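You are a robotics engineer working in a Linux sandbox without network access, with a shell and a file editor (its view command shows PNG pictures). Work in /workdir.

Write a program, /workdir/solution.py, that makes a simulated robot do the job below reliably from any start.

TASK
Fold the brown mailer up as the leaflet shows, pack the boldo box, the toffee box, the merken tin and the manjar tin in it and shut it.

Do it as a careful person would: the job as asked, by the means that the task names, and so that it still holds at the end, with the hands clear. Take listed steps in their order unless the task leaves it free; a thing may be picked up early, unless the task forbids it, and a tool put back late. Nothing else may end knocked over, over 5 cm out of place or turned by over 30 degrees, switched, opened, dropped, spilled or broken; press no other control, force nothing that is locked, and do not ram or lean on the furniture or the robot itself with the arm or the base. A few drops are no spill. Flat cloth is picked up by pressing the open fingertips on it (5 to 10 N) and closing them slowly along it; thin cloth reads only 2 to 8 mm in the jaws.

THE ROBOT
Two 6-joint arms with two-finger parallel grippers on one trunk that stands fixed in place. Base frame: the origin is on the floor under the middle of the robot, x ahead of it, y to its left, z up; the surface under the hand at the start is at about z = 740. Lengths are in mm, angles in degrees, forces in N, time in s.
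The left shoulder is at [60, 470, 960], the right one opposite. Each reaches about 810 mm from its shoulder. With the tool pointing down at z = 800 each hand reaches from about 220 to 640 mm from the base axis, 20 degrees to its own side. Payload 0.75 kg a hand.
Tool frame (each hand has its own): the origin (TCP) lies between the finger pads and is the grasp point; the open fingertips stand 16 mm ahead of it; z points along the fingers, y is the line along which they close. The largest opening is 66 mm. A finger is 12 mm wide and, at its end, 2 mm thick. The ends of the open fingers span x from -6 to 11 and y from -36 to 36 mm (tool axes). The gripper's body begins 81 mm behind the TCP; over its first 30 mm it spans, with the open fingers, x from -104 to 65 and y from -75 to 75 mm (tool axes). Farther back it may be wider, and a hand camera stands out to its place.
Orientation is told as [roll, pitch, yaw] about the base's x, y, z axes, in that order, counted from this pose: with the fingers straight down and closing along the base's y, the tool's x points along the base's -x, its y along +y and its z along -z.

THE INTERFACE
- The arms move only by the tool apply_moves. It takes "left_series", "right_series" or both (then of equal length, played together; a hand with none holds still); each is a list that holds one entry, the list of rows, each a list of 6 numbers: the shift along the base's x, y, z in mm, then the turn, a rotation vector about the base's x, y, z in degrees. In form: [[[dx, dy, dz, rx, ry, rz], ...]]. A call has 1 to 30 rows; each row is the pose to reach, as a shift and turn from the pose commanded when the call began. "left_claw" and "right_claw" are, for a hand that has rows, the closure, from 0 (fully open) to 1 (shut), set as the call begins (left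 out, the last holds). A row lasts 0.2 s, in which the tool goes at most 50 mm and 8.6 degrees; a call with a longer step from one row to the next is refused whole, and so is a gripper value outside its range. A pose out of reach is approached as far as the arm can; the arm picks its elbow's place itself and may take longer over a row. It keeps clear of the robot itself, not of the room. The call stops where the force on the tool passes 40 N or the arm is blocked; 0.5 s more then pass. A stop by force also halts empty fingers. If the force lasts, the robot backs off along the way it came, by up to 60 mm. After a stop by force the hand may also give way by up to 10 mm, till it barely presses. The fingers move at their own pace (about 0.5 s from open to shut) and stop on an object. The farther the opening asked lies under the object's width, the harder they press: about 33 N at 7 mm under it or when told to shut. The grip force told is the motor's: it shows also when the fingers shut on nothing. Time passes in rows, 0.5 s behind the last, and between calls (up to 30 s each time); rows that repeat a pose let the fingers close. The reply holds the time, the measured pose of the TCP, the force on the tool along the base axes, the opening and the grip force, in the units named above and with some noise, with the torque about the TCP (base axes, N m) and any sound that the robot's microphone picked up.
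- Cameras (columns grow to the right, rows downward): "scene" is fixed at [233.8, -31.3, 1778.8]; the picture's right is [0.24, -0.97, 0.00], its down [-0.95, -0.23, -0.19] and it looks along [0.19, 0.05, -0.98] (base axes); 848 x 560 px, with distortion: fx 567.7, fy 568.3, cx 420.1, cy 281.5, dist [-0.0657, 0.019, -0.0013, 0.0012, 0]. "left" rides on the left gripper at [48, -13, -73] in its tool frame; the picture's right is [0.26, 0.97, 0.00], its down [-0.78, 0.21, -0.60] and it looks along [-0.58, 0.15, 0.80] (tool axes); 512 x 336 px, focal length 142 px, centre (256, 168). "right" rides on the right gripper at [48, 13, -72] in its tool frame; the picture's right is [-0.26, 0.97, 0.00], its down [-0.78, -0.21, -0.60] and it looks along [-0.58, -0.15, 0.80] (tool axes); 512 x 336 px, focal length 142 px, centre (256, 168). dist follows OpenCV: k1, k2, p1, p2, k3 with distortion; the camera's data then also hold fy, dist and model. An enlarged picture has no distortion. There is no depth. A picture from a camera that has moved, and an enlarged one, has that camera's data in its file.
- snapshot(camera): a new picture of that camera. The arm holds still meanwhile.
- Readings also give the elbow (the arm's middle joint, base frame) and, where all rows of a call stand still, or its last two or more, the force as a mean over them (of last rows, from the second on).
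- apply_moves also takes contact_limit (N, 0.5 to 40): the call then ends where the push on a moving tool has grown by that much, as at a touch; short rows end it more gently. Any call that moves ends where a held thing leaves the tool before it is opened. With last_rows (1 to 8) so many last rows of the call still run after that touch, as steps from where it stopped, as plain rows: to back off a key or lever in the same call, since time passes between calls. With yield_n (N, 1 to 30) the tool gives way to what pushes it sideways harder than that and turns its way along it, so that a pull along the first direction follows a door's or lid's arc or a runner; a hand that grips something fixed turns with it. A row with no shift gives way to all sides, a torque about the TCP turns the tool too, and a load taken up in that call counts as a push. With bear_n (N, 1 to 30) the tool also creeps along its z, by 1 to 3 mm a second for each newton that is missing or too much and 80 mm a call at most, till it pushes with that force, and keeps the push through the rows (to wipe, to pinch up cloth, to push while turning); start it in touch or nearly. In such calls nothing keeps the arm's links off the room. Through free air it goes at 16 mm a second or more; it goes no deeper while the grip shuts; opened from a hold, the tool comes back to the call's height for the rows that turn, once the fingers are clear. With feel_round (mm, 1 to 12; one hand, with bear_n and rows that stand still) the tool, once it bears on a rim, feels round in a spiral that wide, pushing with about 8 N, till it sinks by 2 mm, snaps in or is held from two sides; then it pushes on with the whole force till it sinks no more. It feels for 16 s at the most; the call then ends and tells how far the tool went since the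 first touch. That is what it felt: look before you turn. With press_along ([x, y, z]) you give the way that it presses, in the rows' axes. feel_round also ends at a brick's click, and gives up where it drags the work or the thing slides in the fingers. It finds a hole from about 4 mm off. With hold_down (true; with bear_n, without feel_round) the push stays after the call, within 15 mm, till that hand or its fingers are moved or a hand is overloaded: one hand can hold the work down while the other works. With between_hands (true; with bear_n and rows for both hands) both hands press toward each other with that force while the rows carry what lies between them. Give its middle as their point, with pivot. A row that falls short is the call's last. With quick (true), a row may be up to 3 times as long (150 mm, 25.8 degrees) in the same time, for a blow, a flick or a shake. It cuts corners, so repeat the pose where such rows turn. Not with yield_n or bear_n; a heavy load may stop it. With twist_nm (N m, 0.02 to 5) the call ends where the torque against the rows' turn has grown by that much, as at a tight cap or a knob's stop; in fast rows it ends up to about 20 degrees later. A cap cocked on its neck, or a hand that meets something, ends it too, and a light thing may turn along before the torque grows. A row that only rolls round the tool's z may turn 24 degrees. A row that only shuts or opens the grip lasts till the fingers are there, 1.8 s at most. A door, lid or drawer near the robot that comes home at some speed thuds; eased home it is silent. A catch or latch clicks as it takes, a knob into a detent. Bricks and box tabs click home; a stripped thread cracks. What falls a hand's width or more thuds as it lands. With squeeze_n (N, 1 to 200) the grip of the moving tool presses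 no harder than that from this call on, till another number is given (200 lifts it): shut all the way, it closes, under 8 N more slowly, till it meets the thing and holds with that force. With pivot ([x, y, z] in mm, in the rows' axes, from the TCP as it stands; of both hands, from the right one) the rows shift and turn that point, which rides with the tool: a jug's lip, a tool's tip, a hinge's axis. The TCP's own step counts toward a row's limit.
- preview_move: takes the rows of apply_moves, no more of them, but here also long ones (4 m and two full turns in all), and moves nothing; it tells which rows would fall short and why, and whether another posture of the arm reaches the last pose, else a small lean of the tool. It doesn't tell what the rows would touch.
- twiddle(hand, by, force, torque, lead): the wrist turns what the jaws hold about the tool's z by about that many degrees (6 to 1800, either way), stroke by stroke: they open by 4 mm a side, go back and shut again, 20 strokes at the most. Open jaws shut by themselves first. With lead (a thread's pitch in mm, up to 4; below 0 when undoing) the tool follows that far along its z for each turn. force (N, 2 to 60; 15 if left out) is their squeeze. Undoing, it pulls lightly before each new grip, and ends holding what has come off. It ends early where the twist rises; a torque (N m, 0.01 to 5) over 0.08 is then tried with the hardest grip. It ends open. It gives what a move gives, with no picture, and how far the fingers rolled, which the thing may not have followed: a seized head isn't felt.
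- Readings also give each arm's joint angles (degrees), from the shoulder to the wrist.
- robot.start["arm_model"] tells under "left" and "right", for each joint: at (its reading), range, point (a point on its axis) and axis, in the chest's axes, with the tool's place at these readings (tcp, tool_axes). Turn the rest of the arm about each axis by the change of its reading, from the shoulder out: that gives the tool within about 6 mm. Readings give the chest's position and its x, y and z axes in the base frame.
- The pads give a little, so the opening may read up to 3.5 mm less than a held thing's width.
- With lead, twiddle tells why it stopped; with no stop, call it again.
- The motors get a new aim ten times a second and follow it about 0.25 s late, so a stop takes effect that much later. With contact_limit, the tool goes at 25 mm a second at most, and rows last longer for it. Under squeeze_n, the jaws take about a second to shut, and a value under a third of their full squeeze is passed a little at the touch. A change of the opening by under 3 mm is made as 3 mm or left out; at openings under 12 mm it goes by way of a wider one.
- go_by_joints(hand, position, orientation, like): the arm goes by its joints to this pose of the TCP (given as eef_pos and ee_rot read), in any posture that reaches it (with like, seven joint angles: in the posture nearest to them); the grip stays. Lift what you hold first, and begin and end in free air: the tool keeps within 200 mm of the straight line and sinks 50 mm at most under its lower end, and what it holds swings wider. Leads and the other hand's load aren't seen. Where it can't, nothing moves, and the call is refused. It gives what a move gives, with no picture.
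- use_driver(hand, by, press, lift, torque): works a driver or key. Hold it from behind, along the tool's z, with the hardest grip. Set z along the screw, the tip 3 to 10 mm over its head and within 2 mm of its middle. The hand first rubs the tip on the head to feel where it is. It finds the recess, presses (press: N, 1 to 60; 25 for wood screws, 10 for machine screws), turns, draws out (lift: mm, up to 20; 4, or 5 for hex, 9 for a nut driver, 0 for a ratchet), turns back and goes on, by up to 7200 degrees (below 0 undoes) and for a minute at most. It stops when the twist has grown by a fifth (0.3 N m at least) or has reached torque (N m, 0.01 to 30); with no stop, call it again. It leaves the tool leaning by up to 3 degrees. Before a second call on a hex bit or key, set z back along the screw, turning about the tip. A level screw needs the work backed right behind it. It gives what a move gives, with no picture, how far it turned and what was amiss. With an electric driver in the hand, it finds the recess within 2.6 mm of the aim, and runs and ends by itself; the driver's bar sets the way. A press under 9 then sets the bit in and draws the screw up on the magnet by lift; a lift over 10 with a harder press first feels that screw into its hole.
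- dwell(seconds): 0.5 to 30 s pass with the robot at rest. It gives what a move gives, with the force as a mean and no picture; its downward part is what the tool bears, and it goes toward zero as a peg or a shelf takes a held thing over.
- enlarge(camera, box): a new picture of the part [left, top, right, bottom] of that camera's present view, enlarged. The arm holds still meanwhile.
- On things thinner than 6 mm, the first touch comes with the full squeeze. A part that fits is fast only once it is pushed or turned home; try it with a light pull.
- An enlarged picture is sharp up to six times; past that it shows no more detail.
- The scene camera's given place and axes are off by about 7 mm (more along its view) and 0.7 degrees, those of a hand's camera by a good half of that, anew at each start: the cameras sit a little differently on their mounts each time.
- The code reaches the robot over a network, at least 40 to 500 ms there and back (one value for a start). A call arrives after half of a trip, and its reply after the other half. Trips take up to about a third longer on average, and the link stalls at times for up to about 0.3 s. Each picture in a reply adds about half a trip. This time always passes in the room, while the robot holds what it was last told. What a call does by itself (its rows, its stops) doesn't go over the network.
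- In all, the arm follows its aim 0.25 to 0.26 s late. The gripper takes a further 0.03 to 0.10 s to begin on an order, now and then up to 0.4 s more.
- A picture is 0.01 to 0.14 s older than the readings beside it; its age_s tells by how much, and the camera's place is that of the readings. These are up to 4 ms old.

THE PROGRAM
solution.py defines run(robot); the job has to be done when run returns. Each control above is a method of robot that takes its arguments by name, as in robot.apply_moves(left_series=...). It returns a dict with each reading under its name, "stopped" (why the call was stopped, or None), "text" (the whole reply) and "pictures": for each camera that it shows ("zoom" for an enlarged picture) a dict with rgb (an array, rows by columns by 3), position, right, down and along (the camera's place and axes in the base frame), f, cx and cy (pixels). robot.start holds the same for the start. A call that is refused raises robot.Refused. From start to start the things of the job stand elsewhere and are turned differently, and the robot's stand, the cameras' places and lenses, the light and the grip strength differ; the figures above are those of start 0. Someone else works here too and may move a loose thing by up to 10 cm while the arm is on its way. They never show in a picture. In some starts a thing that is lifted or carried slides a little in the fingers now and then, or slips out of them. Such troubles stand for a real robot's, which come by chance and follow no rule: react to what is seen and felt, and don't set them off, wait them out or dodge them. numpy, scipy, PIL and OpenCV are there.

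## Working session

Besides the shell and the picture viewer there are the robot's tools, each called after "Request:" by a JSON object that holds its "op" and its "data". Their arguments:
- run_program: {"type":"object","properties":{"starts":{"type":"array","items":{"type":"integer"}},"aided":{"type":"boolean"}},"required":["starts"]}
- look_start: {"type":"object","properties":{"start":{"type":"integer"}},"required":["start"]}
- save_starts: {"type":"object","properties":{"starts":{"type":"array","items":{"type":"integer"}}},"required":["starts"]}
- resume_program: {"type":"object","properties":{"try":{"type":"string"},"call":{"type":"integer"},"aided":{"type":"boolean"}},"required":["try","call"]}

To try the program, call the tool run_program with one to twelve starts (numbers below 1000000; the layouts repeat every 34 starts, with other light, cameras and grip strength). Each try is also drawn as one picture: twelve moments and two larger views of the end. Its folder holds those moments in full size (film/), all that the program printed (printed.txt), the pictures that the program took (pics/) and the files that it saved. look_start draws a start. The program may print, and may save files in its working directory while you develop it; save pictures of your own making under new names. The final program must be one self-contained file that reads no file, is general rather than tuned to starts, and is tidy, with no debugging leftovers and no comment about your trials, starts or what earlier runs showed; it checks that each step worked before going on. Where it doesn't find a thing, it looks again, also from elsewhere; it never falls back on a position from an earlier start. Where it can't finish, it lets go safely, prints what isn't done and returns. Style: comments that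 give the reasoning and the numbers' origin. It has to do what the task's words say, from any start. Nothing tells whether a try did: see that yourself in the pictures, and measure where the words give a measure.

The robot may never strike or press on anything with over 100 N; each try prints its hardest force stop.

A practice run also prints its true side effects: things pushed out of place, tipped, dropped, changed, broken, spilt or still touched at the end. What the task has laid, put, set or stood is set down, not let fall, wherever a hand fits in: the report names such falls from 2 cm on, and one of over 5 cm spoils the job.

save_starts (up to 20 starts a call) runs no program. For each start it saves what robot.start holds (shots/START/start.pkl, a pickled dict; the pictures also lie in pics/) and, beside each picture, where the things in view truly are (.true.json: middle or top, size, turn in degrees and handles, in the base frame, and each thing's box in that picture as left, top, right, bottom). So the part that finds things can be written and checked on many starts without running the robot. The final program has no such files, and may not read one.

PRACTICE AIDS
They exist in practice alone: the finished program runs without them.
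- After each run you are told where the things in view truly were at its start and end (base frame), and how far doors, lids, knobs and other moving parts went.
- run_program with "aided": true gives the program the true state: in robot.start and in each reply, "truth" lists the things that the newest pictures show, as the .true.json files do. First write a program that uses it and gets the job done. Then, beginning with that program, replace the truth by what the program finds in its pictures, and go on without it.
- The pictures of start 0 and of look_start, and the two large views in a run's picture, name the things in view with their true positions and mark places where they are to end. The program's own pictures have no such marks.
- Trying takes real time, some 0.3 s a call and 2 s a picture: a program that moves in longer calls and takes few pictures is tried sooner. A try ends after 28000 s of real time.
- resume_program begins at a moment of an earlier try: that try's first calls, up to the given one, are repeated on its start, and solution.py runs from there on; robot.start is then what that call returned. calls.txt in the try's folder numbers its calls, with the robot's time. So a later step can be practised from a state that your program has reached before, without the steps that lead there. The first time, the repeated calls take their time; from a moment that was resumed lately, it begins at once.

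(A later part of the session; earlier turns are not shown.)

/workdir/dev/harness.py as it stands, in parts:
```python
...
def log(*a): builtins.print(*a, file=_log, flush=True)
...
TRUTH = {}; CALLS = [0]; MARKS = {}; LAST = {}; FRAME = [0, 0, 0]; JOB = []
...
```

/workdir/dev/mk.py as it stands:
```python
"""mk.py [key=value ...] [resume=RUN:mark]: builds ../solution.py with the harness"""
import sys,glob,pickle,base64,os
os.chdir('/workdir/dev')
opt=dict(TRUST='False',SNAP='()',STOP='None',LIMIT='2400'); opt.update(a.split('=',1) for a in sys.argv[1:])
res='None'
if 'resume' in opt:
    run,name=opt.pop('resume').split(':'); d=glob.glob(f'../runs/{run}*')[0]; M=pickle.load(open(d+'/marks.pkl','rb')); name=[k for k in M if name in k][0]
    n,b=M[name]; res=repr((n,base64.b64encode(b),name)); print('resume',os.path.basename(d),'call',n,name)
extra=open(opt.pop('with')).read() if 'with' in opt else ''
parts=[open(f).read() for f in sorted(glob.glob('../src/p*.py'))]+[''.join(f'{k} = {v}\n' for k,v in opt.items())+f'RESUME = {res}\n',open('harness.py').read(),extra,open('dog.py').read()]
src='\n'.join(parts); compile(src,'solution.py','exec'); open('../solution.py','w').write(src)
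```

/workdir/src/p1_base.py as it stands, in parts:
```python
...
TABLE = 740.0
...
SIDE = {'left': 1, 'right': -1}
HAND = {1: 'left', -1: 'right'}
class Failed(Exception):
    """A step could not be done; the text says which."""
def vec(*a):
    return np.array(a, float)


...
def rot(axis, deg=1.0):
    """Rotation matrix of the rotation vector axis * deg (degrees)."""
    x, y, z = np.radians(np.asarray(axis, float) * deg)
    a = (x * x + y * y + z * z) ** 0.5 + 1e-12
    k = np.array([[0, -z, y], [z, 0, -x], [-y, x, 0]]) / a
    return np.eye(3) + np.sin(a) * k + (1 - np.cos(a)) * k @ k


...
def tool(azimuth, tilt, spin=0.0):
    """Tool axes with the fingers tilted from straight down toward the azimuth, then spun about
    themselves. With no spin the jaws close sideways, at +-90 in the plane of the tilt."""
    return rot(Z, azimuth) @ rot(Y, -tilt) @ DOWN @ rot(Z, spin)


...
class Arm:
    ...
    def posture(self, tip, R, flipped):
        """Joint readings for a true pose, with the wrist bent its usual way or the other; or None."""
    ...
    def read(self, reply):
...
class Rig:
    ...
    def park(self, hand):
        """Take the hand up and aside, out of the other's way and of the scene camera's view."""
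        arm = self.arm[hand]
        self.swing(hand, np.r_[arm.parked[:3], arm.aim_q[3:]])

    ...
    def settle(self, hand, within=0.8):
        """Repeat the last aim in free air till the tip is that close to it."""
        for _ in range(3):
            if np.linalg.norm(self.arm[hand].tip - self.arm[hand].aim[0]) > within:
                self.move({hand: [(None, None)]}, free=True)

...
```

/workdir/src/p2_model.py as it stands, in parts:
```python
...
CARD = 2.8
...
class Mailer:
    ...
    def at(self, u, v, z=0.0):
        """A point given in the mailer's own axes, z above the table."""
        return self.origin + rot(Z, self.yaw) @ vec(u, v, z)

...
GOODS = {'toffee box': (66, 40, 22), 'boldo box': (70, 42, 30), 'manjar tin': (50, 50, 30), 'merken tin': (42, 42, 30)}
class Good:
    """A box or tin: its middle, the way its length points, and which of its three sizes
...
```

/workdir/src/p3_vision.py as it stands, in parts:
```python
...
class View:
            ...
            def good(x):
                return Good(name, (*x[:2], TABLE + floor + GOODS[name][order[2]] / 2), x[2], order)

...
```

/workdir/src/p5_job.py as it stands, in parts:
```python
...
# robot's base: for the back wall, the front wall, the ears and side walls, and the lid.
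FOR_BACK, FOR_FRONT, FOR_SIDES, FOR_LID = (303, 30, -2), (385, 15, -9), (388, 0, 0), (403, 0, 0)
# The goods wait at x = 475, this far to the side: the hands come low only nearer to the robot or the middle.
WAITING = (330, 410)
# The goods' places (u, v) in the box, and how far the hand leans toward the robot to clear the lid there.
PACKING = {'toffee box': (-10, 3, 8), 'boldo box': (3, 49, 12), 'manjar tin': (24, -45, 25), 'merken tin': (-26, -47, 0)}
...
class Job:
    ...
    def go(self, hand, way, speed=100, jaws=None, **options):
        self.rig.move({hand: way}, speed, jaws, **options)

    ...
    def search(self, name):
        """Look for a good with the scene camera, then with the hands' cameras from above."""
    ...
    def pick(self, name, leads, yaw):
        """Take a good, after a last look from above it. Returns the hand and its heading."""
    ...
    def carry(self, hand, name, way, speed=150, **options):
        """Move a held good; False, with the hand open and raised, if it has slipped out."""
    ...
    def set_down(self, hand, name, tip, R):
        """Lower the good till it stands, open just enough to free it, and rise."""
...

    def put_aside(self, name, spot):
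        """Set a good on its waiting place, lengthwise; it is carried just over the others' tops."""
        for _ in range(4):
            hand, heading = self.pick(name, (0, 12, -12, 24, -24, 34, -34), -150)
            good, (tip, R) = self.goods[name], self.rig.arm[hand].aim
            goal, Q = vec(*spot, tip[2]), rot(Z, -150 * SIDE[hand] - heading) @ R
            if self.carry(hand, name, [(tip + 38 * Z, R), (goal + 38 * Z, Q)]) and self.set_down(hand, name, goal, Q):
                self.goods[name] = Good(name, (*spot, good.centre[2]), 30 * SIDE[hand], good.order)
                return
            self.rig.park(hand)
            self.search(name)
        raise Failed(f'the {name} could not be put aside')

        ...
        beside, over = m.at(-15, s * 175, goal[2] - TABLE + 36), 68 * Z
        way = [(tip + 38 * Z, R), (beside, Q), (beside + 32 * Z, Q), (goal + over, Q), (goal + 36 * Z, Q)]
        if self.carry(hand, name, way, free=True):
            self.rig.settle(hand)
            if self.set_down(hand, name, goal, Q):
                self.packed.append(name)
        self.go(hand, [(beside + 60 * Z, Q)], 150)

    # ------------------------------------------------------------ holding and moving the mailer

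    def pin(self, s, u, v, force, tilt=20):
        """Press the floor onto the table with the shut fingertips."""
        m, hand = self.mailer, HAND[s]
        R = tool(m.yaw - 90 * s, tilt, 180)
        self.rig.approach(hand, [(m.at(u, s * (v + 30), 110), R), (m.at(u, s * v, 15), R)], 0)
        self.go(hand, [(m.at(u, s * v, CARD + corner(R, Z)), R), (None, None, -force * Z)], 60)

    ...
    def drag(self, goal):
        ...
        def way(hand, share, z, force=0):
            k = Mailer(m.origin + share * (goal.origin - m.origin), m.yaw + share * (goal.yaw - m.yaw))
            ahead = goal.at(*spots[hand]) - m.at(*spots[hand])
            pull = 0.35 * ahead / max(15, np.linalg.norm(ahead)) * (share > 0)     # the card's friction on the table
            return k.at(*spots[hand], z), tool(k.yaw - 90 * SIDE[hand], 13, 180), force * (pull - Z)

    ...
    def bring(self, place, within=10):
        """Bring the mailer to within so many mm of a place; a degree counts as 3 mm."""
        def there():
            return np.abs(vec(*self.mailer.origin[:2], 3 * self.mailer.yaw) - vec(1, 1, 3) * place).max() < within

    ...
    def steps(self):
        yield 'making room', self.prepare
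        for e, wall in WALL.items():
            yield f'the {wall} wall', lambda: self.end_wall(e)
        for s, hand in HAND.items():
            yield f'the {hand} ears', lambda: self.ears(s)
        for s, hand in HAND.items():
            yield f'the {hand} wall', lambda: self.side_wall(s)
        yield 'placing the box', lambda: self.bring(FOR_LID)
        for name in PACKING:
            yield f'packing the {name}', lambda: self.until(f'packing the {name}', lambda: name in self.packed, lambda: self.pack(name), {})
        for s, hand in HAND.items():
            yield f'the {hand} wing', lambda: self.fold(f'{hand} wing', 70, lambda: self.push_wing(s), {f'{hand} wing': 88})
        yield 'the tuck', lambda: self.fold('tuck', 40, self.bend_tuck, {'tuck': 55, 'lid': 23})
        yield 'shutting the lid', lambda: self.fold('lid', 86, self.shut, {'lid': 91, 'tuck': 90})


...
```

View /workdir/tmp/v.png

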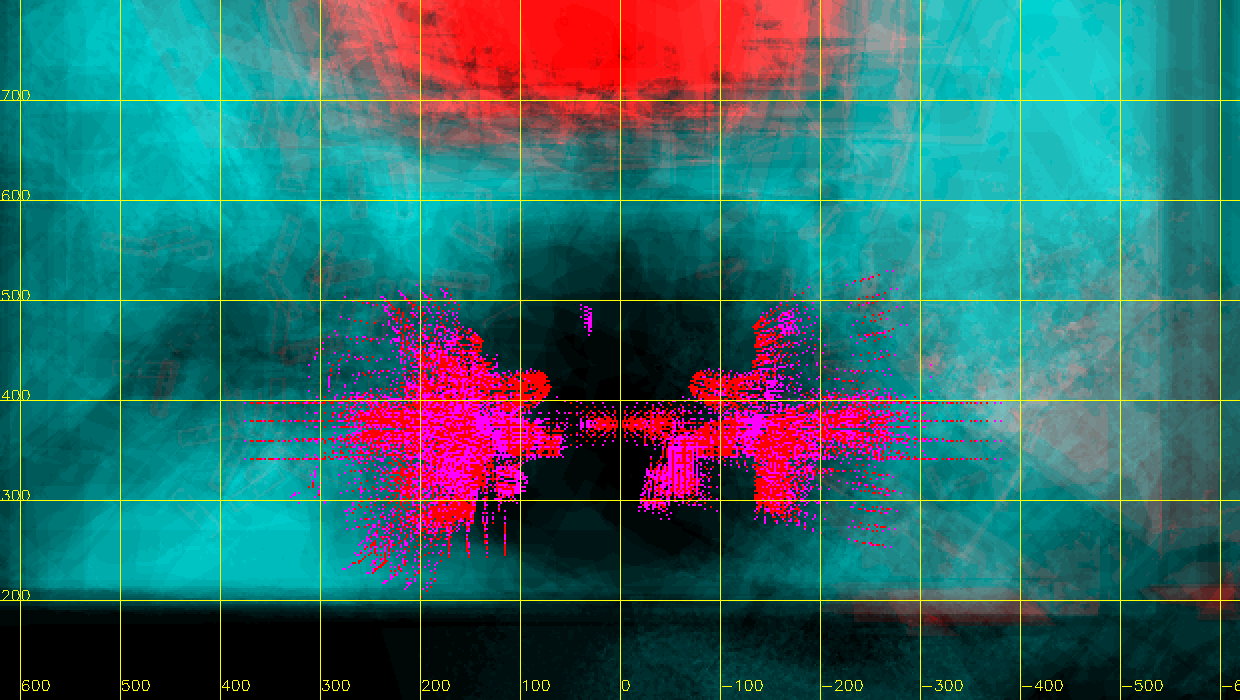

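```bash
cd /workdir; python3 - <<'EOF'
j=open('src/p5_job.py').read()
j=j.replace('''# The goods wait at x = 475, this far to the side: the hands come low only nearer to the robot or the middle.
WAITING = (330, 410)''','''# The goods wait within these bounds of x and of y to their side; the hands never come low there.
WAITING = (425, 565), (365, 485)''')
a=j.index('    def put_aside'); b=j.index('    # ------------------------------------------------------------ holding and')
j=j[:a]+'''    def put_aside(self, name):
        """Set a good on the nearest waiting place that leaves room for the fingers (100 mm to the next
        good). It is carried just over the others' tops."""
        for _ in range(4):
            x, y, _ = self.goods[name].centre
            if WAITING[0][0] - 5 < x < WAITING[0][1] + 5 and WAITING[1][0] - 5 < abs(y) < WAITING[1][1] + 5:
                return
            hand, heading = self.pick(name, (0, 12, -12, 24, -24, 34, -34), -150)
            s, good, (tip, R) = SIDE[hand], self.goods[name], self.rig.arm[hand].aim
            others = [other.centre[:2] for other in self.goods.values() if other is not good]
            spots = [vec(x, s * y) for x in np.linspace(*WAITING[0], 5) for y in np.linspace(*WAITING[1], 5)]
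            spot = max(spots, key=lambda p: min(100, *np.linalg.norm(others - p, axis=1)) - 0.01 * np.linalg.norm(p - (460, s * 380)))
            goal, Q = vec(*spot, tip[2]), rot(Z, -150 * s - heading) @ R
            if self.carry(hand, name, [(tip + 38 * Z, R), (goal + 38 * Z, Q)]) and self.set_down(hand, name, goal, Q):
                self.goods[name] = Good(name, (*spot, good.centre[2]), 30 * s, good.order)
                return
            self.rig.park(hand)
            self.search(name)
        raise Failed(f'the {name} could not be put aside')

    def make_room(self):
        for name in GOODS:
            if name not in self.goods:
                self.search(name)
        for name in GOODS:
            self.put_aside(name)
            self.rig.park(HAND[1 if self.goods[name].centre[1] > 0 else -1])

    def pack(self, name):
        """The wrist can roll only one way round to the box, so the turn is made in two halves."""
        u, v, lead = PACKING[name]
        m = self.mailer
        hand, heading = self.pick(name, (lead,), 30 if self.goods[name].round else 90)
        s, (tip, R) = SIDE[hand], self.rig.arm[hand].aim
        half = rot(Z, (m.yaw - s * ((s * heading + 60) % 360 - 60)) / 2)
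        goal, Q = m.at(u, v, CARD + tip[2] - TABLE), half @ half @ R
        beside = m.at(-15, s * 185, tip[2] - TABLE + 38)
        way = [(tip + 38 * Z, R), ((tip + 38 * Z + beside) / 2, half @ R), (beside, Q), (beside + 33 * Z, Q), (goal + 68 * Z, Q), (goal + 36 * Z, Q)]
        if self.carry(hand, name, way, free=True):
            self.rig.settle(hand)
            if self.set_down(hand, name, goal, Q):
                self.packed.append(name)
        self.go(hand, [(beside + 60 * Z, Q)], 150)

'''+j[b:]
open('src/p5_job.py','w').write(j)
EOF
cd dev; python3 mk.py STOP="'the back wall'" && (seq 0 33 | timeout 550 xargs -P2 -n1 python3 dry.py 2>&1 | grep -v "^The mailer" | cut -c1-150)
```

```text
toffee box: the left hand cannot reach [553. 173. 786.]
toffee box: the left hand cannot reach [553. 173. 786.]
toffee box: the left hand cannot reach [553. 173. 786.]
toffee box: the left hand cannot reach [553. 173. 786.]
Not done: making room, and all after it (the toffee box could not be put aside).
0 {'swing': 37, 'snapshot': 18, 'enlarge': 1, 'move': 24} rows 76
1 {'swing': 121, 'snapshot': 37, 'enlarge': 11, 'move': 37} rows 212
2 {'swing': 116, 'snapshot': 36, 'enlarge': 11, 'move': 29} rows 175
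boldo box: the left hand cannot reach [533. 171. 794.]
boldo box: the left hand cannot reach [533. 171. 794.]
boldo box: the left hand cannot reach [533. 171. 794.]
boldo box: the left hand cannot reach [533. 171. 794.]
Not done: making room, and all after it (the boldo box could not be put aside).
4 {'swing': 32, 'snapshot': 16, 'enlarge': 1, 'move': 32} rows 111
3 {'swing': 118, 'snapshot': 36, 'enlarge': 11, 'move': 29} rows 163
5 {'swing': 119, 'snapshot': 37, 'enlarge': 11, 'move': 37} rows 214
6 {'swing': 116, 'snapshot': 36, 'enlarge': 11, 'move': 29} rows 162
7 {'swing': 117, 'snapshot': 36, 'enlarge': 11, 'move': 29} rows 171
8 {'swing': 119, 'snapshot': 37, 'enlarge': 11, 'move': 37} rows 221
moving the mailer: the left hand cannot reach [279. 118. 875.]; looking again
moving the mailer: the left hand cannot reach [279. 118. 875.]; looking again
moving the mailer: the left hand cannot reach [279. 118. 875.]; looking again
Not done: making room, and all after it (moving the mailer did not work in 3 tries).
10 {'swing': 46, 'snapshot': 15, 'enlarge': 13, 'move': 32} rows 148
   put_aside/pick:956 l {'boldo box': 5}
9 {'swing': 119, 'snapshot': 37, 'enlarge': 11, 'move': 37} rows 204
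11 {'swing': 104, 'snapshot': 32, 'enlarge': 11, 'move': 29} rows 199
12 {'swing': 117, 'snapshot': 36, 'enlarge': 11, 'move': 29} rows 182
13 {'swing': 120, 'snapshot': 37, 'enlarge': 11, 'move': 37} rows 195
14 {'swing': 120, 'snapshot': 37, 'enlarge': 11, 'move': 37} rows 196
15 {'swing': 118, 'snapshot': 36, 'enlarge': 11, 'move': 29} rows 166
16 {'swing': 120, 'snapshot': 37, 'enlarge': 11, 'move': 37} rows 203
17 {'swing': 120, 'snapshot': 37, 'enlarge': 11, 'move': 37} rows 204
   bring/drag:1075 r {'base': -1}
   bring/drag:1076 r {'base': -2}
moving the mailer: the left hand cannot reach [276. 110. 875.]; looking again
moving the mailer: the left hand cannot reach [276. 110. 875.]; looking again
moving the mailer: the left hand cannot reach [276. 110. 875.]; looking again
Not done: making room, and all after it (moving the mailer did not work in 3 tries).
19 {'swing': 46, 'snapshot': 15, 'enlarge': 13, 'move': 32} rows 141
18 {'swing': 121, 'snapshot': 37, 'enlarge': 11, 'move': 37} rows 193
20 {'swing': 118, 'snapshot': 36, 'enlarge': 11, 'move': 29} rows 151
21 {'swing': 116, 'snapshot': 36, 'enlarge': 11, 'move': 37} rows 215
22 {'swing': 117, 'snapshot': 36, 'enlarge': 11, 'move': 37} rows 207
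23 {'swing': 121, 'snapshot': 37, 'enlarge': 11, 'move': 37} rows 194
24 {'swing': 118, 'snapshot': 37, 'enlarge': 11, 'move': 37} rows 202
25 {'swing': 119, 'snapshot': 37, 'enlarge': 11, 'move': 37} rows 196
26 {'swing': 104, 'snapshot': 32, 'enlarge': 11, 'move': 29} rows 209
27 {'swing': 118, 'snapshot': 37, 'enlarge': 11, 'move': 37} rows 195
28 {'swing': 111, 'snapshot': 34, 'enlarge': 11, 'move': 21} rows 138
   put_aside/pick:956 l {'boldo box': 5}
29 {'swing': 116, 'snapshot': 36, 'enlarge': 11, 'move': 37} rows 210
30 {'swing': 113, 'snapshot': 35, 'enlarge': 11, 'move': 29} rows 172
31 {'swing': 119, 'snapshot': 37, 'enlarge': 11, 'move': 37} rows 205
32 {'swing': 119, 'snapshot': 37, 'enlarge': 11, 'move': 37} rows 191
33 {'swing': 116, 'snapshot': 36, 'enlarge': 11, 'move': 37} rows 205
```

```bash
cd /workdir; python3 - <<'EOF'
j=open('src/p5_job.py').read()
j=j.replace("hand, heading = self.pick(name, (0, 12, -12, 24, -24, 34, -34), -150)","hand, _ = self.pick(name, (0, 12, -12, 24, -24, 34, -34), 180)")
j=j.replace("goal, Q = vec(*spot, tip[2]), rot(Z, -150 * s - heading) @ R","goal = vec(*spot, tip[2])")
j=j.replace("(goal + 38 * Z, Q)]) and self.set_down(hand, name, goal, Q)","(goal + 38 * Z, R)]) and self.set_down(hand, name, goal, R)")
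j=j.replace("30 * s, good.order)","good.yaw, good.order)")
j=j.replace("tool(k.yaw - 90 * SIDE[hand], 13, 180), force","tool(-95 * SIDE[hand], 13, 180), force")
open('src/p5_job.py','w').write(j)
EOF
cd dev; python3 mk.py STOP="'the back wall'" && (echo 0 4 10 19 17 28 | timeout 550 xargs -P2 -n1 python3 dry.py 2>&1 | grep -v "^The mailer" | cut -c1-150);  python3 mk.py && (echo 0 10 | timeout 550 xargs -P2 -n1 python3 dry.py 2>&1 | cut -c1-150)
```

```text
boldo box: the left hand cannot reach [530. 425. 794.]
boldo box: the left hand cannot reach [530. 425. 794.]
boldo box: the left hand cannot reach [530. 425. 794.]
boldo box: the left hand cannot reach [530. 425. 794.]
Not done: making room, and all after it (the boldo box could not be put aside).
4 {'swing': 32, 'snapshot': 16, 'enlarge': 1, 'move': 32} rows 111
0 {'swing': 116, 'snapshot': 36, 'enlarge': 11, 'move': 37} rows 215
10 {'swing': 121, 'snapshot': 37, 'enlarge': 11, 'move': 37} rows 221
   put_aside/pick:956 l {'boldo box': 5}
19 {'swing': 120, 'snapshot': 37, 'enlarge': 11, 'move': 37} rows 219
17 {'swing': 120, 'snapshot': 37, 'enlarge': 11, 'move': 37} rows 197
28 {'swing': 111, 'snapshot': 34, 'enlarge': 11, 'move': 21} rows 129
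   put_aside/pick:956 l {'boldo box': 5}
The mailer is folded, packed and shut.
0 {'swing': 264, 'snapshot': 40, 'enlarge': 80, 'move': 294, 'dwell': 17} rows 1876
   raise_wall/tilt_wall:1154 l {'base': -3, 'rail/table': 4}
   end_wall/raise_wall:1186 l {'base': -5, 'rail/table': -2}
   raise_wall/tilt_wall:1158 l {'rail/table': 4}
   end_wall/raise_wall:1178 l {'base': 0}
   end_wall/raise_wall:1179 l {'base': -1}
   push_ear/sweep:1197 r {'base': -7}
   push_ear/sweep:1198 r {'base': -11}
   push_ear/sweep:1199 r {'base': -4}
   bend_tuck:1390 l {'base': -11}
   bend_tuck:1392 l {'base': -10}
The mailer is folded, packed and shut.
10 {'swing': 269, 'snapshot': 41, 'enlarge': 80, 'move': 294, 'dwell': 17} rows 1894
   put_aside/pick:956 l {'boldo box': 5}
   raise_wall/tilt_wall:1154 l {'base': -3, 'rail/table': 4}
   end_wall/raise_wall:1186 l {'base': -5, 'rail/table': -2}
   raise_wall/tilt_wall:1158 l {'rail/table': 4}
   end_wall/raise_wall:1178 l {'base': 0}
   end_wall/raise_wall:1179 l {'base': -1}
   push_ear/sweep:1197 r {'base': -7}
   push_ear/sweep:1198 r {'base': -11}
   push_ear/sweep:1199 r {'base': -4}
   bend_tuck:1390 l {'base': -11}
   bend_tuck:1392 l {'base': -10}
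```

```bash
cd /workdir; python3 - <<'EOF'
j=open('src/p5_job.py').read()
j=j.replace('''            spots = [vec(x, s * y) for x in np.linspace(*WAITING[0], 5) for y in np.linspace(*WAITING[1], 5)]
            spot = max(spots, key=lambda p: min(100, *np.linalg.norm(others - p, axis=1)) - 0.01 * np.linalg.norm(p - (460, s * 380)))
            goal = vec(*spot, tip[2])
''','''            spots = [vec(x, s * y, tip[2]) for x in np.linspace(*WAITING[0], 5) for y in np.linspace(*WAITING[1], 5)]
            goal = max((p for p in spots if self.rig.arm[hand].posture(p + 75 * Z, R, False) is not None), default=spots[0],
                       key=lambda p: min(100, *np.linalg.norm(others - p[:2], axis=1)) - 0.01 * np.linalg.norm(p[:2] - (460, s * 380)))
''').replace("Good(name, (*spot, good.centre[2]), good.yaw","Good(name, (*goal[:2], good.centre[2]), good.yaw").replace("(403, 0, 0)","(407, 0, 0)").replace("self.bring(FOR_LID)","self.bring(FOR_LID, 7)")
open('src/p5_job.py','w').write(j)
EOF
cd dev; python3 mk.py STOP="'the back wall'" && timeout 200 python3 dry.py 4; python3 mk.py
```

```text
The mailer is folded, packed and shut.
4 {'swing': 106, 'snapshot': 33, 'enlarge': 11, 'move': 37} rows 221
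```

Request:
{"op": "run_program", "data": {"starts": [23,0], "aided": true}}

```text
start 23: the program ran to its end; ended at 276 s after 165 calls; force stops 0; side effects: none; picture: runs/089_start23/film.png
truly, at the start (base frame, mm): brown mailer middle [358.0, -11.0, 741.0], turned -96.0 degrees; boldo box middle [606.0, 305.0, 755.0], turned 84.0 degrees; brown mailer inside top [362.0, -12.0, 743.0], turned -96.0 degrees; toffee box middle [384.0, 352.0, 751.0], turned 166.0 degrees; merken tin middle [440.0, -312.0, 755.0], turned -35.0 degrees; manjar tin middle [524.0, -247.0, 755.0], turned -176.0 degrees; brown mailer left inner wall middle [379.0, 186.0, 741.0], turned to 0.0 degrees (shut 90.0, open 0.0); brown mailer right outer wall middle [343.0, -143.0, 741.0], turned to -0.0 degrees (shut 90.0, open 0.0); brown mailer left wall top middle [376.0, 154.0, 741.0], turned to 0.0 degrees (shut 90.0, open 0.0); brown mailer right wall top middle [340.0, -176.0, 741.0], turned to 0.0 degrees (shut 90.0, open 0.0); brown mailer right front ear middle [260.0, -126.0, 741.0], turned to -0.0 degrees (shut 90.0, open 0.0); brown mailer left outer wall middle [372.0, 121.0, 741.0], turned to -0.0 degrees (shut 90.0, open 0.0); brown mailer right inner wall middle [336.0, -208.0, 741.0], turned to 0.0 degrees (shut 90.0, open 0.0); brown mailer right back ear middle [428.0, -145.0, 741.0], turned to 0.0 degrees (shut 90.0, open 0.0); brown mailer left front ear middle [287.0, 122.0, 741.0], turned to -0.0 degrees (shut 90.0, open 0.0); brown mailer left back ear middle [455.0, 104.0, 741.0], turned to 0.0 degrees (shut 90.0, open 0.0)
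truly, at the end (base frame, mm): brown mailer middle [309.0, 31.0, 742.0], turned -95.0 degrees; boldo box middle [512.0, 460.0, 755.0], turned 84.0 degrees; brown mailer inside top [313.0, 31.0, 743.0], turned -95.0 degrees; toffee box middle [444.0, 373.0, 751.0], turned 166.0 degrees; manjar tin middle [491.0, -388.0, 755.0], turned -172.0 degrees; brown mailer left wall top middle [325.0, 196.0, 742.0], turned to -0.2 degrees (shut 90.0, open 0.0); brown mailer left outer wall middle [321.0, 163.0, 742.0], turned to 0.0 degrees (shut 90.0, open 0.0); brown mailer left inner wall middle [328.0, 228.0, 742.0], turned to 0.2 degrees (shut 90.0, open 0.0); brown mailer left back ear middle [405.0, 147.0, 742.0], turned to 0.0 degrees (shut 90.0, open 0.0); brown mailer left front ear middle [236.0, 163.0, 742.0], turned to 0.0 degrees (shut 90.0, open 0.0); brown mailer right inner wall middle [290.0, -166.0, 742.0], turned to 0.5 degrees (shut 90.0, open 0.0); brown mailer right wall top middle [293.0, -134.0, 742.0], turned to -0.6 degrees (shut 90.0, open 0.0); brown mailer right outer wall middle [296.0, -101.0, 742.0], turned to 0.0 degrees (shut 90.0, open 0.0); brown mailer right back ear middle [381.0, -101.0, 742.0], turned to 0.0 degrees (shut 90.0, open 0.0); brown mailer left lid wing middle [490.0, 128.0, 742.0], turned to 0.0 degrees (shut 90.0, open 0.0); brown mailer right front ear middle [213.0, -85.0, 742.0], turned to 0.0 degrees (shut 90.0, open 0.0)
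truly, parts that move: brown mailer left inner wall turns from 90 (shut) to 0 (open) degrees: 0 at the start, 0 to 0.4 on the way, 0.2 at the end; brown mailer right outer wall turns from 90 (shut) to 0 (open) degrees: -0 at the start, -0 to -0 on the way, 0 at the end; brown mailer left wall top turns from 90 (shut) to 0 (open) degrees: 0 at the start, -0.3 to 0 on the way, -0.2 at the end; brown mailer right wall top turns from 90 (shut) to 0 (open) degrees: 0 at the start, -0.6 to 0 on the way, -0.6 at the end; brown mailer right front ear turns from 90 (shut) to 0 (open) degrees: -0 at the start, -0 to -0 on the way, 0 at the end; brown mailer left outer wall turns from 90 (shut) to 0 (open) degrees: -0 at the start, -0 to -0 on the way, 0 at the end; brown mailer right inner wall turns from 90 (shut) to 0 (open) degrees: 0 at the start, 0 to 0.6 on the way, 0.5 at the end; brown mailer right back ear turns from 90 (shut) to 0 (open) degrees: 0 at the start, 0 to 0 on the way, 0 at the end
Not done: making room, and all after it (moving the mailer did not work in 3 tries).

start 0: the program ran to its end; ended at 1497 s after 705 calls; force stops 2, the hardest at 54 N; side effects: none; picture: runs/089_start0/film.png
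truly, at the start (base frame, mm): brown mailer middle [347.0, 40.0, 741.0], turned -126.0 degrees; boldo box middle [343.0, 378.0, 755.0], turned 150.0 degrees; brown mailer inside top [350.0, 38.0, 743.0], turned -126.0 degrees; toffee box middle [577.0, 122.0, 751.0], turned 4.0 degrees; merken tin middle [473.0, -253.0, 755.0], turned -121.0 degrees; manjar tin middle [618.0, -209.0, 755.0], turned 127.0 degrees; brown mailer right back ear middle [341.0, -111.0, 741.0], turned to 0.0 degrees (shut 90.0, open 0.0); brown mailer right outer wall middle [268.0, -67.0, 741.0], turned to -0.0 degrees (shut 90.0, open 0.0); brown mailer right wall top middle [248.0, -94.0, 741.0], turned to 0.0 degrees (shut 90.0, open 0.0); brown mailer right lid wing middle [417.0, -153.0, 741.0], turned to 0.0 degrees (shut 90.0, open 0.0); brown mailer right inner wall middle [229.0, -120.0, 741.0], turned to 0.0 degrees (shut 90.0, open 0.0); brown mailer back wall middle [416.0, -11.0, 741.0], turned to -0.0 degrees (shut 90.0, open 0.0); brown mailer left front ear middle [352.0, 191.0, 741.0], turned to -0.0 degrees (shut 90.0, open 0.0); brown mailer lid middle [484.0, -61.0, 741.0], turned to -0.0 degrees (shut 90.0, open 0.0); brown mailer right front ear middle [204.0, -10.0, 741.0], turned to -0.0 degrees (shut 90.0, open 0.0); brown mailer left outer wall middle [425.0, 147.0, 741.0], turned to -0.0 degrees (shut 90.0, open 0.0)
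truly, at the end (base frame, mm): brown mailer middle [383.0, -27.0, 741.0], turned -101.0 degrees; boldo box middle [537.0, 451.0, 755.0], turned 151.0 degrees; brown mailer inside top [387.0, -28.0, 743.0], turned -101.0 degrees; toffee box middle [463.0, 368.0, 751.0], turned 5.0 degrees; merken tin middle [524.0, -464.0, 755.0], turned -122.0 degrees; manjar tin middle [456.0, -369.0, 755.0], turned 127.0 degrees; brown mailer right lid wing middle [418.0, -150.0, 856.0], turned to 0.0 degrees (shut 90.0, open 0.0); brown mailer tuck flap middle [440.0, -39.0, 936.0], turned to -0.0 degrees (shut 90.0, open 0.0); brown mailer left lid wing middle [462.0, 73.0, 856.0], turned to 0.0 degrees (shut 90.0, open 0.0); brown mailer lid middle [440.0, -39.0, 855.0], turned to 0.1 degrees (shut 90.0, open 0.0); brown mailer right back ear middle [396.0, -128.0, 770.0], turned to 97.5 degrees (shut 90.0, open 0.0); brown mailer left wall top middle [402.0, 71.0, 800.0], turned to 94.7 degrees (shut 90.0, open 0.0); brown mailer right front ear middle [333.0, -116.0, 770.0], turned to 97.5 degrees (shut 90.0, open 0.0); brown mailer right wall top middle [352.0, -185.0, 750.0], turned to 112.7 degrees (shut 90.0, open 0.0); brown mailer right inner wall middle [358.0, -155.0, 750.0], turned to 68.0 degrees (shut 90.0, open 0.0); brown mailer right outer wall middle [357.0, -158.0, 744.0], turned to 5.5 degrees (shut 90.0, open 0.0)
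truly, parts that move: brown mailer right back ear turns from 90 (shut) to 0 (open) degrees: 0 at the start, -1.3 to 137.3 on the way, 97.5 at the end; brown mailer right outer wall turns from 90 (shut) to 0 (open) degrees: -0 at the start, -3.1 to 69.1 on the way, 5.5 at the end; brown mailer right wall top turns from 90 (shut) to 0 (open) degrees: 0 at the start, -0.3 to 157.5 on the way, 112.7 at the end; brown mailer right lid wing turns from 90 (shut) to 0 (open) degrees: 0 at the start, 0 to 0.1 on the way, 0 at the end; brown mailer right inner wall turns from 90 (shut) to 0 (open) degrees: 0 at the start, -17.5 to 82.9 on the way, 68 at the end; brown mailer back wall turns from 90 (shut) to 0 (open) degrees: -0 at the start, -0 to 137.2 on the way, 89.3 at the end; brown mailer left front ear turns from 90 (shut) to 0 (open) degrees: -0 at the start, -0.3 to 131.8 on the way, 89.5 at the end; brown mailer lid turns from 90 (shut) to 0 (open) degrees: -0 at the start, -0.4 to 0.5 on the way, 0.1 at the end
latching the right wall: the move was stopped: stopped in row 2 (right hand): the force on the tool passed its limit at 54 N (the readings are from after the stop); the commanded pose is now the measured one; looking again
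latching the right wall: the move was stopped: stopped in row 3 (right hand): the force on the tool passed its limit at 45 N (the readings are from after the stop); the commanded pose is now the measured one; looking again
Not done: the right wall, and all after it (latching the right wall did not work in 3 tries).
```

```bash
cd /workdir; cat > dev/lg.sh <<'EOF'
#!/bin/bash
# lg.sh RUN [pattern]: compact log
sed 's/  */ /g; s/\[ /[/g; s/ \]/]/g' /workdir/runs/$1*/log.txt | grep -E "${2:-===|LOOK|MISS|PRINT|TRUTH|!|Error|frame}" | cut -c1-${W:-200}
EOF
dev/lg.sh 089_start23 "===|LOOK|PRINT|frame|calib|GOOD|drag"; dev/lg.sh 089_start0 "===|LOOK|PRINT|frame|GOOD|!"
```

```text
=== making room: call 0, t 0, real 0
 frame: mailer off by [-5. 3.4] -1.1
[3] GOOD toffee box scene (array([384.2, 352.6, 751.]), 165, (0, 1, 2)) miss 1.9 true [385.8 354.8 751.] 165 tilt 0 
[3] GOOD boldo box scene (array([605.4, 303.3, 755.]), 84, (0, 1, 2)) miss 1.6 true [606.9 303.7 755.] 83 tilt 0 
[3] GOOD manjar tin scene (array([513.8, -244.8, 755.]), 148, (0, 1, 2)) miss 3.2 true [514.6 -246.7 755.] -177 tilt 0 
[3] GOOD merken tin scene (array([427.7, -307.7, 755.]), 154, (0, 1, 2)) miss 2.5 true [429.4 -310.1 755.] -36 tilt 0 
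 calibrated left [0.7 0.9 0.8 0.9 0.5] foot [3.6 6.2 -3.3 0.2 -0.6 -0.3]
 calibrated left [0.6 1. 0.8 0.8 0.5] foot [3.9 7.1 -3.3 0.2 -0.6 -0.3]
 calibrated right [0.6 0.7 0.7 1.7 0.5] foot [-28.7 8.2 2.8 0.2 0.1 -0.4]
 calibrated right [0.6 0.6 0.6 1.2 0.4] foot [-28.9 8.7 2.7 0.2 0.2 -0.4]
 frame: mailer off by [7.8 -4.4] -0.8
[50] GOOD toffee box hand (array([400. , 345.6, 751.]), 166, (0, 1, 2)) miss 1.2 true [397. 347.2 751.] 165 tilt 0 
[62] GOOD boldo box hand (array([618.5, 296.6, 755.]), 83, (0, 1, 2)) miss 0.9 true [618.3 297.1 755.] 83 tilt 0 
[74] GOOD manjar tin hand (array([529.4, -252.9, 755.]), 137, (0, 1, 2)) miss 1.8 true [528.4 -253.7 755.] -177 tilt 0 
[81] GOOD manjar tin hand (array([546.5, -345.8, 765.]), 127, (0, 2, 1)) miss 4.8 true [550. -350. 755.] -173 tilt 0 
[84] GOOD manjar tin hand None miss 5.0 true [550. -350. 755.] -173 tilt 0 
[95] GOOD merken tin hand (array([443.3, -315.3, 755.]), 182, (0, 1, 2)) miss 1.8 true [443.5 -317.5 755.] -36 tilt 0 
[108] LOOK true tilt 0 [365.4 -15.5] -7.1 
[111] drag:1075 l [-2. 179.7 13.] e [-1.8 1.9 -2.] F [2 -2 6] w0 
[115] drag:1075 r [0.6 -179.1 14.] e [0.4 -1.1 -1.] F [2 1 4] w0 
[116] drag:1076 l [-0.2 179.9 2.4] e [-0. 1.9 -2.4] F [5 -3 7] w0 r [0.4 -177.8 5.1] e [0.4 0.2 0.3] F [1 0 12] w0 
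[117] drag:1077 l [-87.1 216.8 3.4] e [-3.7 2.5 -1.4] F [9 -6 -7] w0 r [-54.5 -139.2 5.4] e [-2.5 1. 0.6] F [3 2 0] w0 
[118] drag:1082 l [-83.9 215.8 1.1] e [-3.4 3.1 -3.7] F [-8 6 3] w0 r [-54.6 -138.2 5.] e [-4.5 2.8 0.2] F [-9 -9 13] w0 
[119] drag:1082 l [-82.5 214.7 1.7] e [-2.6 2.8 -3.1] F [-6 7 3] w0 r [-54.5 -138.1 5.] e [-6.4 4.4 0.2] F [-7 -7 12] w0 
[120] drag:1082 l [-84.6 215.9 0.4] e [-3.9 4.1 -4.4] F [7 -5 -7] w0 r [-54.3 -137.9 4.9] e [-8.1 6.3 0.1] F [-10 -9 13] w0 
[121] drag:1083 l [-87.4 245.7 92.5] e [-0.2 -0.1 2.1] F [-2 0 -9] w0 r [-51.3 -167.3 94.9] e [0.4 0.4 -0.] F [6 8 -5] w0 
[128] LOOK true tilt 0 [331.6 25.1] -10.4 
[131] drag:1075 l [3.3 178.9 17.5] e [3.4 0.3 2.5] F [2 0 5] w0 
[135] drag:1075 r [-0.7 -179.3 14.] e [-1. -1.2 -1.] F [1 1 4] w0 
[136] drag:1076 l [-2.4 178.9 2.4] e [-2.2 1.3 -2.4] F [3 -2 8] w0 r [0.2 -177.3 5.1] e [0.4 0.6 0.3] F [3 1 13] w0 
[137] drag:1077 l [-56.9 176.2 2.3] e [-1.7 0.8 -2.5] F [9 -5 -4] w0 r [-1.3 -176.6 5.1] e [1.7 -0.5 0.3] F [-4 -6 5] w0 
[138] drag:1083 l [-62.7 206.7 91.2] e [-1.3 1.1 -1.] F [-1 0 -8] w0 r [2.8 -204.7 96.3] e [0. 1.7 1.2] F [7 7 -6] w0 
[145] LOOK true tilt 0 [316.9 28.] -6.2 lid=-2
[148] drag:1075 l [1.2 177.9 14.] e [1.1 -0.2 -1.] F [3 -2 4] w0 
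[152] drag:1075 r [-0.8 -174.6 16.1] e [-0.4 3.4 1.1] F [2 0 4] w0 
[153] drag:1076 l [-4.1 180. 2.2] e [-3.9 2.4 -2.6] F [5 -3 7] w0 r [0.3 -178.2 5.] e [0.3 -0.3 0.2] F [-2 -2 13] w0 
[154] drag:1077 l [-32.3 179.3 2.3] e [-5.1 1.9 -2.5] F [9 -5 -4] w0 r [0.4 -178.1 4.8] e [1.2 -1.1 0.] F [-1 -3 16] w0 
[155] drag:1082 l [-32.7 179.3 2.] e [-9.6 3.4 -2.8] F [-9 7 8] w0 r [0.5 -178. 4.8] e [2.3 -2. 0.] F [-3 -6 17] w0 
[156] drag:1082 l [-32.3 179.3 1.8] e [-13.7 4.9 -3.] F [-12 12 15] w0 r [0.7 -178.2 4.7] e [3.6 -3.1 -0.1] F [3 0 16] w0 
[157] drag:1082 l [-26.8 178.4 1.8] e [-12.4 4.9 -3.] F [-14 14 16] w0 r [0.9 -178.6 4.7] e [5. -4.5 -0.1] F [4 1 13] w0 
[158] drag:1083 l [-31.6 208.3 93.1] e [-2.6 0.2 1.3] F [2 -1 -8] w0 r [2.3 -212.1 93.1] e [-1.2 -3.5 -1.6] F [5 5 -7] w0 
[165] LOOK true tilt 0 [317.2 27.3] -6.3 lid=-2
PRINT Not done: making room, and all after it (moving the mailer did not work in 3 tries).
=== making room: call 0, t 0, real 0
 frame: mailer off by [-1.4 0.9] 0.5
[3] GOOD toffee box scene (array([574.3, 126.6, 751.]), 4, (0, 1, 2)) miss 1.5 true [574.8 125. 751.] 5 tilt 0 
[3] GOOD boldo box scene (array([335.1, 380.6, 755.]), 150, (0, 1, 2)) miss 1.2 true [338.5 378.8 755.] 151 tilt 0 
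[3] GOOD manjar tin scene (array([619.7, -206.4, 755.]), 178, (0, 1, 2)) miss 2.0 true [618.9 -205.6 755.] 128 tilt 0 
[3] GOOD merken tin scene (array([474.3, -252.3, 755.]), 191, (0, 1, 2)) miss 2.4 true [474.3 -251. 755.] -120 tilt 0 
 frame: mailer off by [-2.5 2.3] 0.8
[43] GOOD toffee box hand (array([571.2, 124.7, 751.]), 5, (0, 1, 2)) miss 1.6 true [573.3 127.7 751.] 5 tilt 0 
[55] GOOD boldo box hand (array([339.1, 378.5, 755.]), 152, (0, 1, 2)) miss 1.4 true [335.5 380.2 755.] 151 tilt 0 
[67] GOOD manjar tin hand None miss 5.0 true [619.1 -202.7 755.] 128 tilt 0 
[79] GOOD merken tin hand None miss 5.0 true [474.8 -248.8 755.] -120 tilt 0 
[92] LOOK true tilt 0 [344. 42.3] -35.5 
[108] LOOK true tilt 0 [319.5 38.6] -9.9 lid=-2
[126] LOOK true tilt 0 [318.1 31.3] -6.3 
[142] LOOK true tilt 0 [311. 31.2] -4.2 lid=-2
 frame: mailer off by [-3.2 3.2] 0.8
[234] LOOK true tilt 0 [310.2 32.6] -4.3 lid=-2
=== the back wall: call 234, t 0, real 174
[254] LOOK true tilt 0 [310.8 33.] -4.4 b=2 lid=-3 Lbear=24
[275] LOOK true tilt 0 [309.5 32.1] -2.8 b=26 Lbear=22
[296] LOOK true tilt 0 [302.6 29.2] -7.2 b=78 Lbear=8
=== the front wall: call 296, t 0, real 249
[315] LOOK true tilt 0 [374.9 17.] -8.3 b=73 Lbear=8 Rout=2 Rtop=-6
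[332] LOOK true tilt 0 [385.3 16.2] -9.4 b=73 Lbear=8
[352] LOOK true tilt 0 [385.9 15.9] -9.6 b=73 Lfear=25 Lbear=8
[373] LOOK true tilt 0 [390.3 15.4] -9.2 f=28 b=73 Lfear=19 Lbear=8
[393] LOOK true tilt 0 [399.4 12.3] -5.3 f=82 b=72 Lfear=9 Lbear=8
=== the left ears: call 393, t 0, real 349
[410] LOOK true tilt 0 [386.4 0.2] -0.1 f=81 b=72 Lfear=9 Lbear=8 Ltop=2
[435] LOOK true tilt 0 [386.8 0.3] -0.1 f=77 b=75 Lfear=78 Lbear=82 Ltop=3
=== the right ears: call 435, t 0, real 409
[460] LOOK true tilt 0 [386.7 1.] -0.1 f=77 b=75 Lfear=78 Lbear=82 Ltop=6 Rfear=77 Rbear=82
=== the left wall: call 460, t 0, real 458
[491] LOOK true tilt 0 [387.3 0.] -0.5 f=78 b=75 Lfear=71 Lbear=82 Ltop=63 Lin=-2 Rfear=77 Rbear=82
 ![502] stopped in row 9 (left hand): the held thing left the tool; the commanded pose is now the measured one
[512] LOOK true tilt 0 [391.1 -2.] -2.0 f=75 b=74 Lfear=78 Lbear=82 Lout=35 Ltop=64 Lin=-6 Rfear=77 Rbear=82
 ![534] heard: click, click
[544] LOOK true tilt 0 [392.7 -2.2] -1.4 f=88 b=91 Lfear=89 Lbear=90 Lout=90 Ltop=81 Lin=98 Rfear=77 Rbear=82
=== the right wall: call 544, t 0, real 555
[579] LOOK true tilt 0 [392.6 -1.5] -0.8 f=88 b=90 Lfear=89 Lbear=90 Lout=90 Ltop=82 Lin=97 Rfear=77 Rbear=82 Rtop=80 Rin=5
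[603] LOOK true tilt 0 [392.1 -1.2] -1.0 f=88 b=90 Lfear=90 Lbear=90 Lout=90 Ltop=83 Lin=96 Rfear=77 Rbear=82 Rtop=62 Rin=2
 ![616] stopped in row 6 (right hand): the held thing left the tool; the commanded pose is now the measured one
[628] LOOK true tilt 0 [395.3 -4.4] -1.0 f=87 b=89 Lfear=90 Lbear=90 Lout=90 Ltop=86 Lin=94 Rfear=77 Rbear=82 Rout=26 Rtop=62 Rin=-6
[663] LOOK true tilt 0 [378.9 -25.5] -10.1 f=91 b=89 Lfear=90 Lbear=90 Lout=89 Ltop=94 Lin=86 Rfear=97 Rbear=97 Rout=5 Rtop=113 Rin=69
 ![673] stopped in row 2 (right hand): the force on the tool passed its limit at 54 N (the readings are from after the stop); the commanded pose is now the measured one
PRINT latching the right wall: the move was stopped: stopped in row 2 (right hand): the force on the tool passed its limit at 54 N (the readings are from after the stop); the commanded pose is now the
[684] LOOK true tilt 0 [379.5 -24.5] -10.3 f=90 b=90 Lfear=90 Lbear=90 Lout=89 Ltop=94 Lin=86 Rfear=97 Rbear=97 Rout=6 Rtop=113 Rin=69
 ![694] stopped in row 3 (right hand): the force on the tool passed its limit at 45 N (the readings are from after the stop); the commanded pose is now the measured one
PRINT latching the right wall: the move was stopped: stopped in row 3 (right hand): the force on the tool passed its limit at 45 N (the readings are from after the stop); the commanded pose is now the
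[705] LOOK true tilt 0 [380.6 -23.2] -10.3 f=90 b=89 Lfear=90 Lbear=90 Lout=90 Ltop=95 Lin=86 Rfear=98 Rbear=98 Rout=5 Rtop=113 Rin=68
PRINT Not done: the right wall, and all after it (latching the right wall did not work in 3 tries).
```

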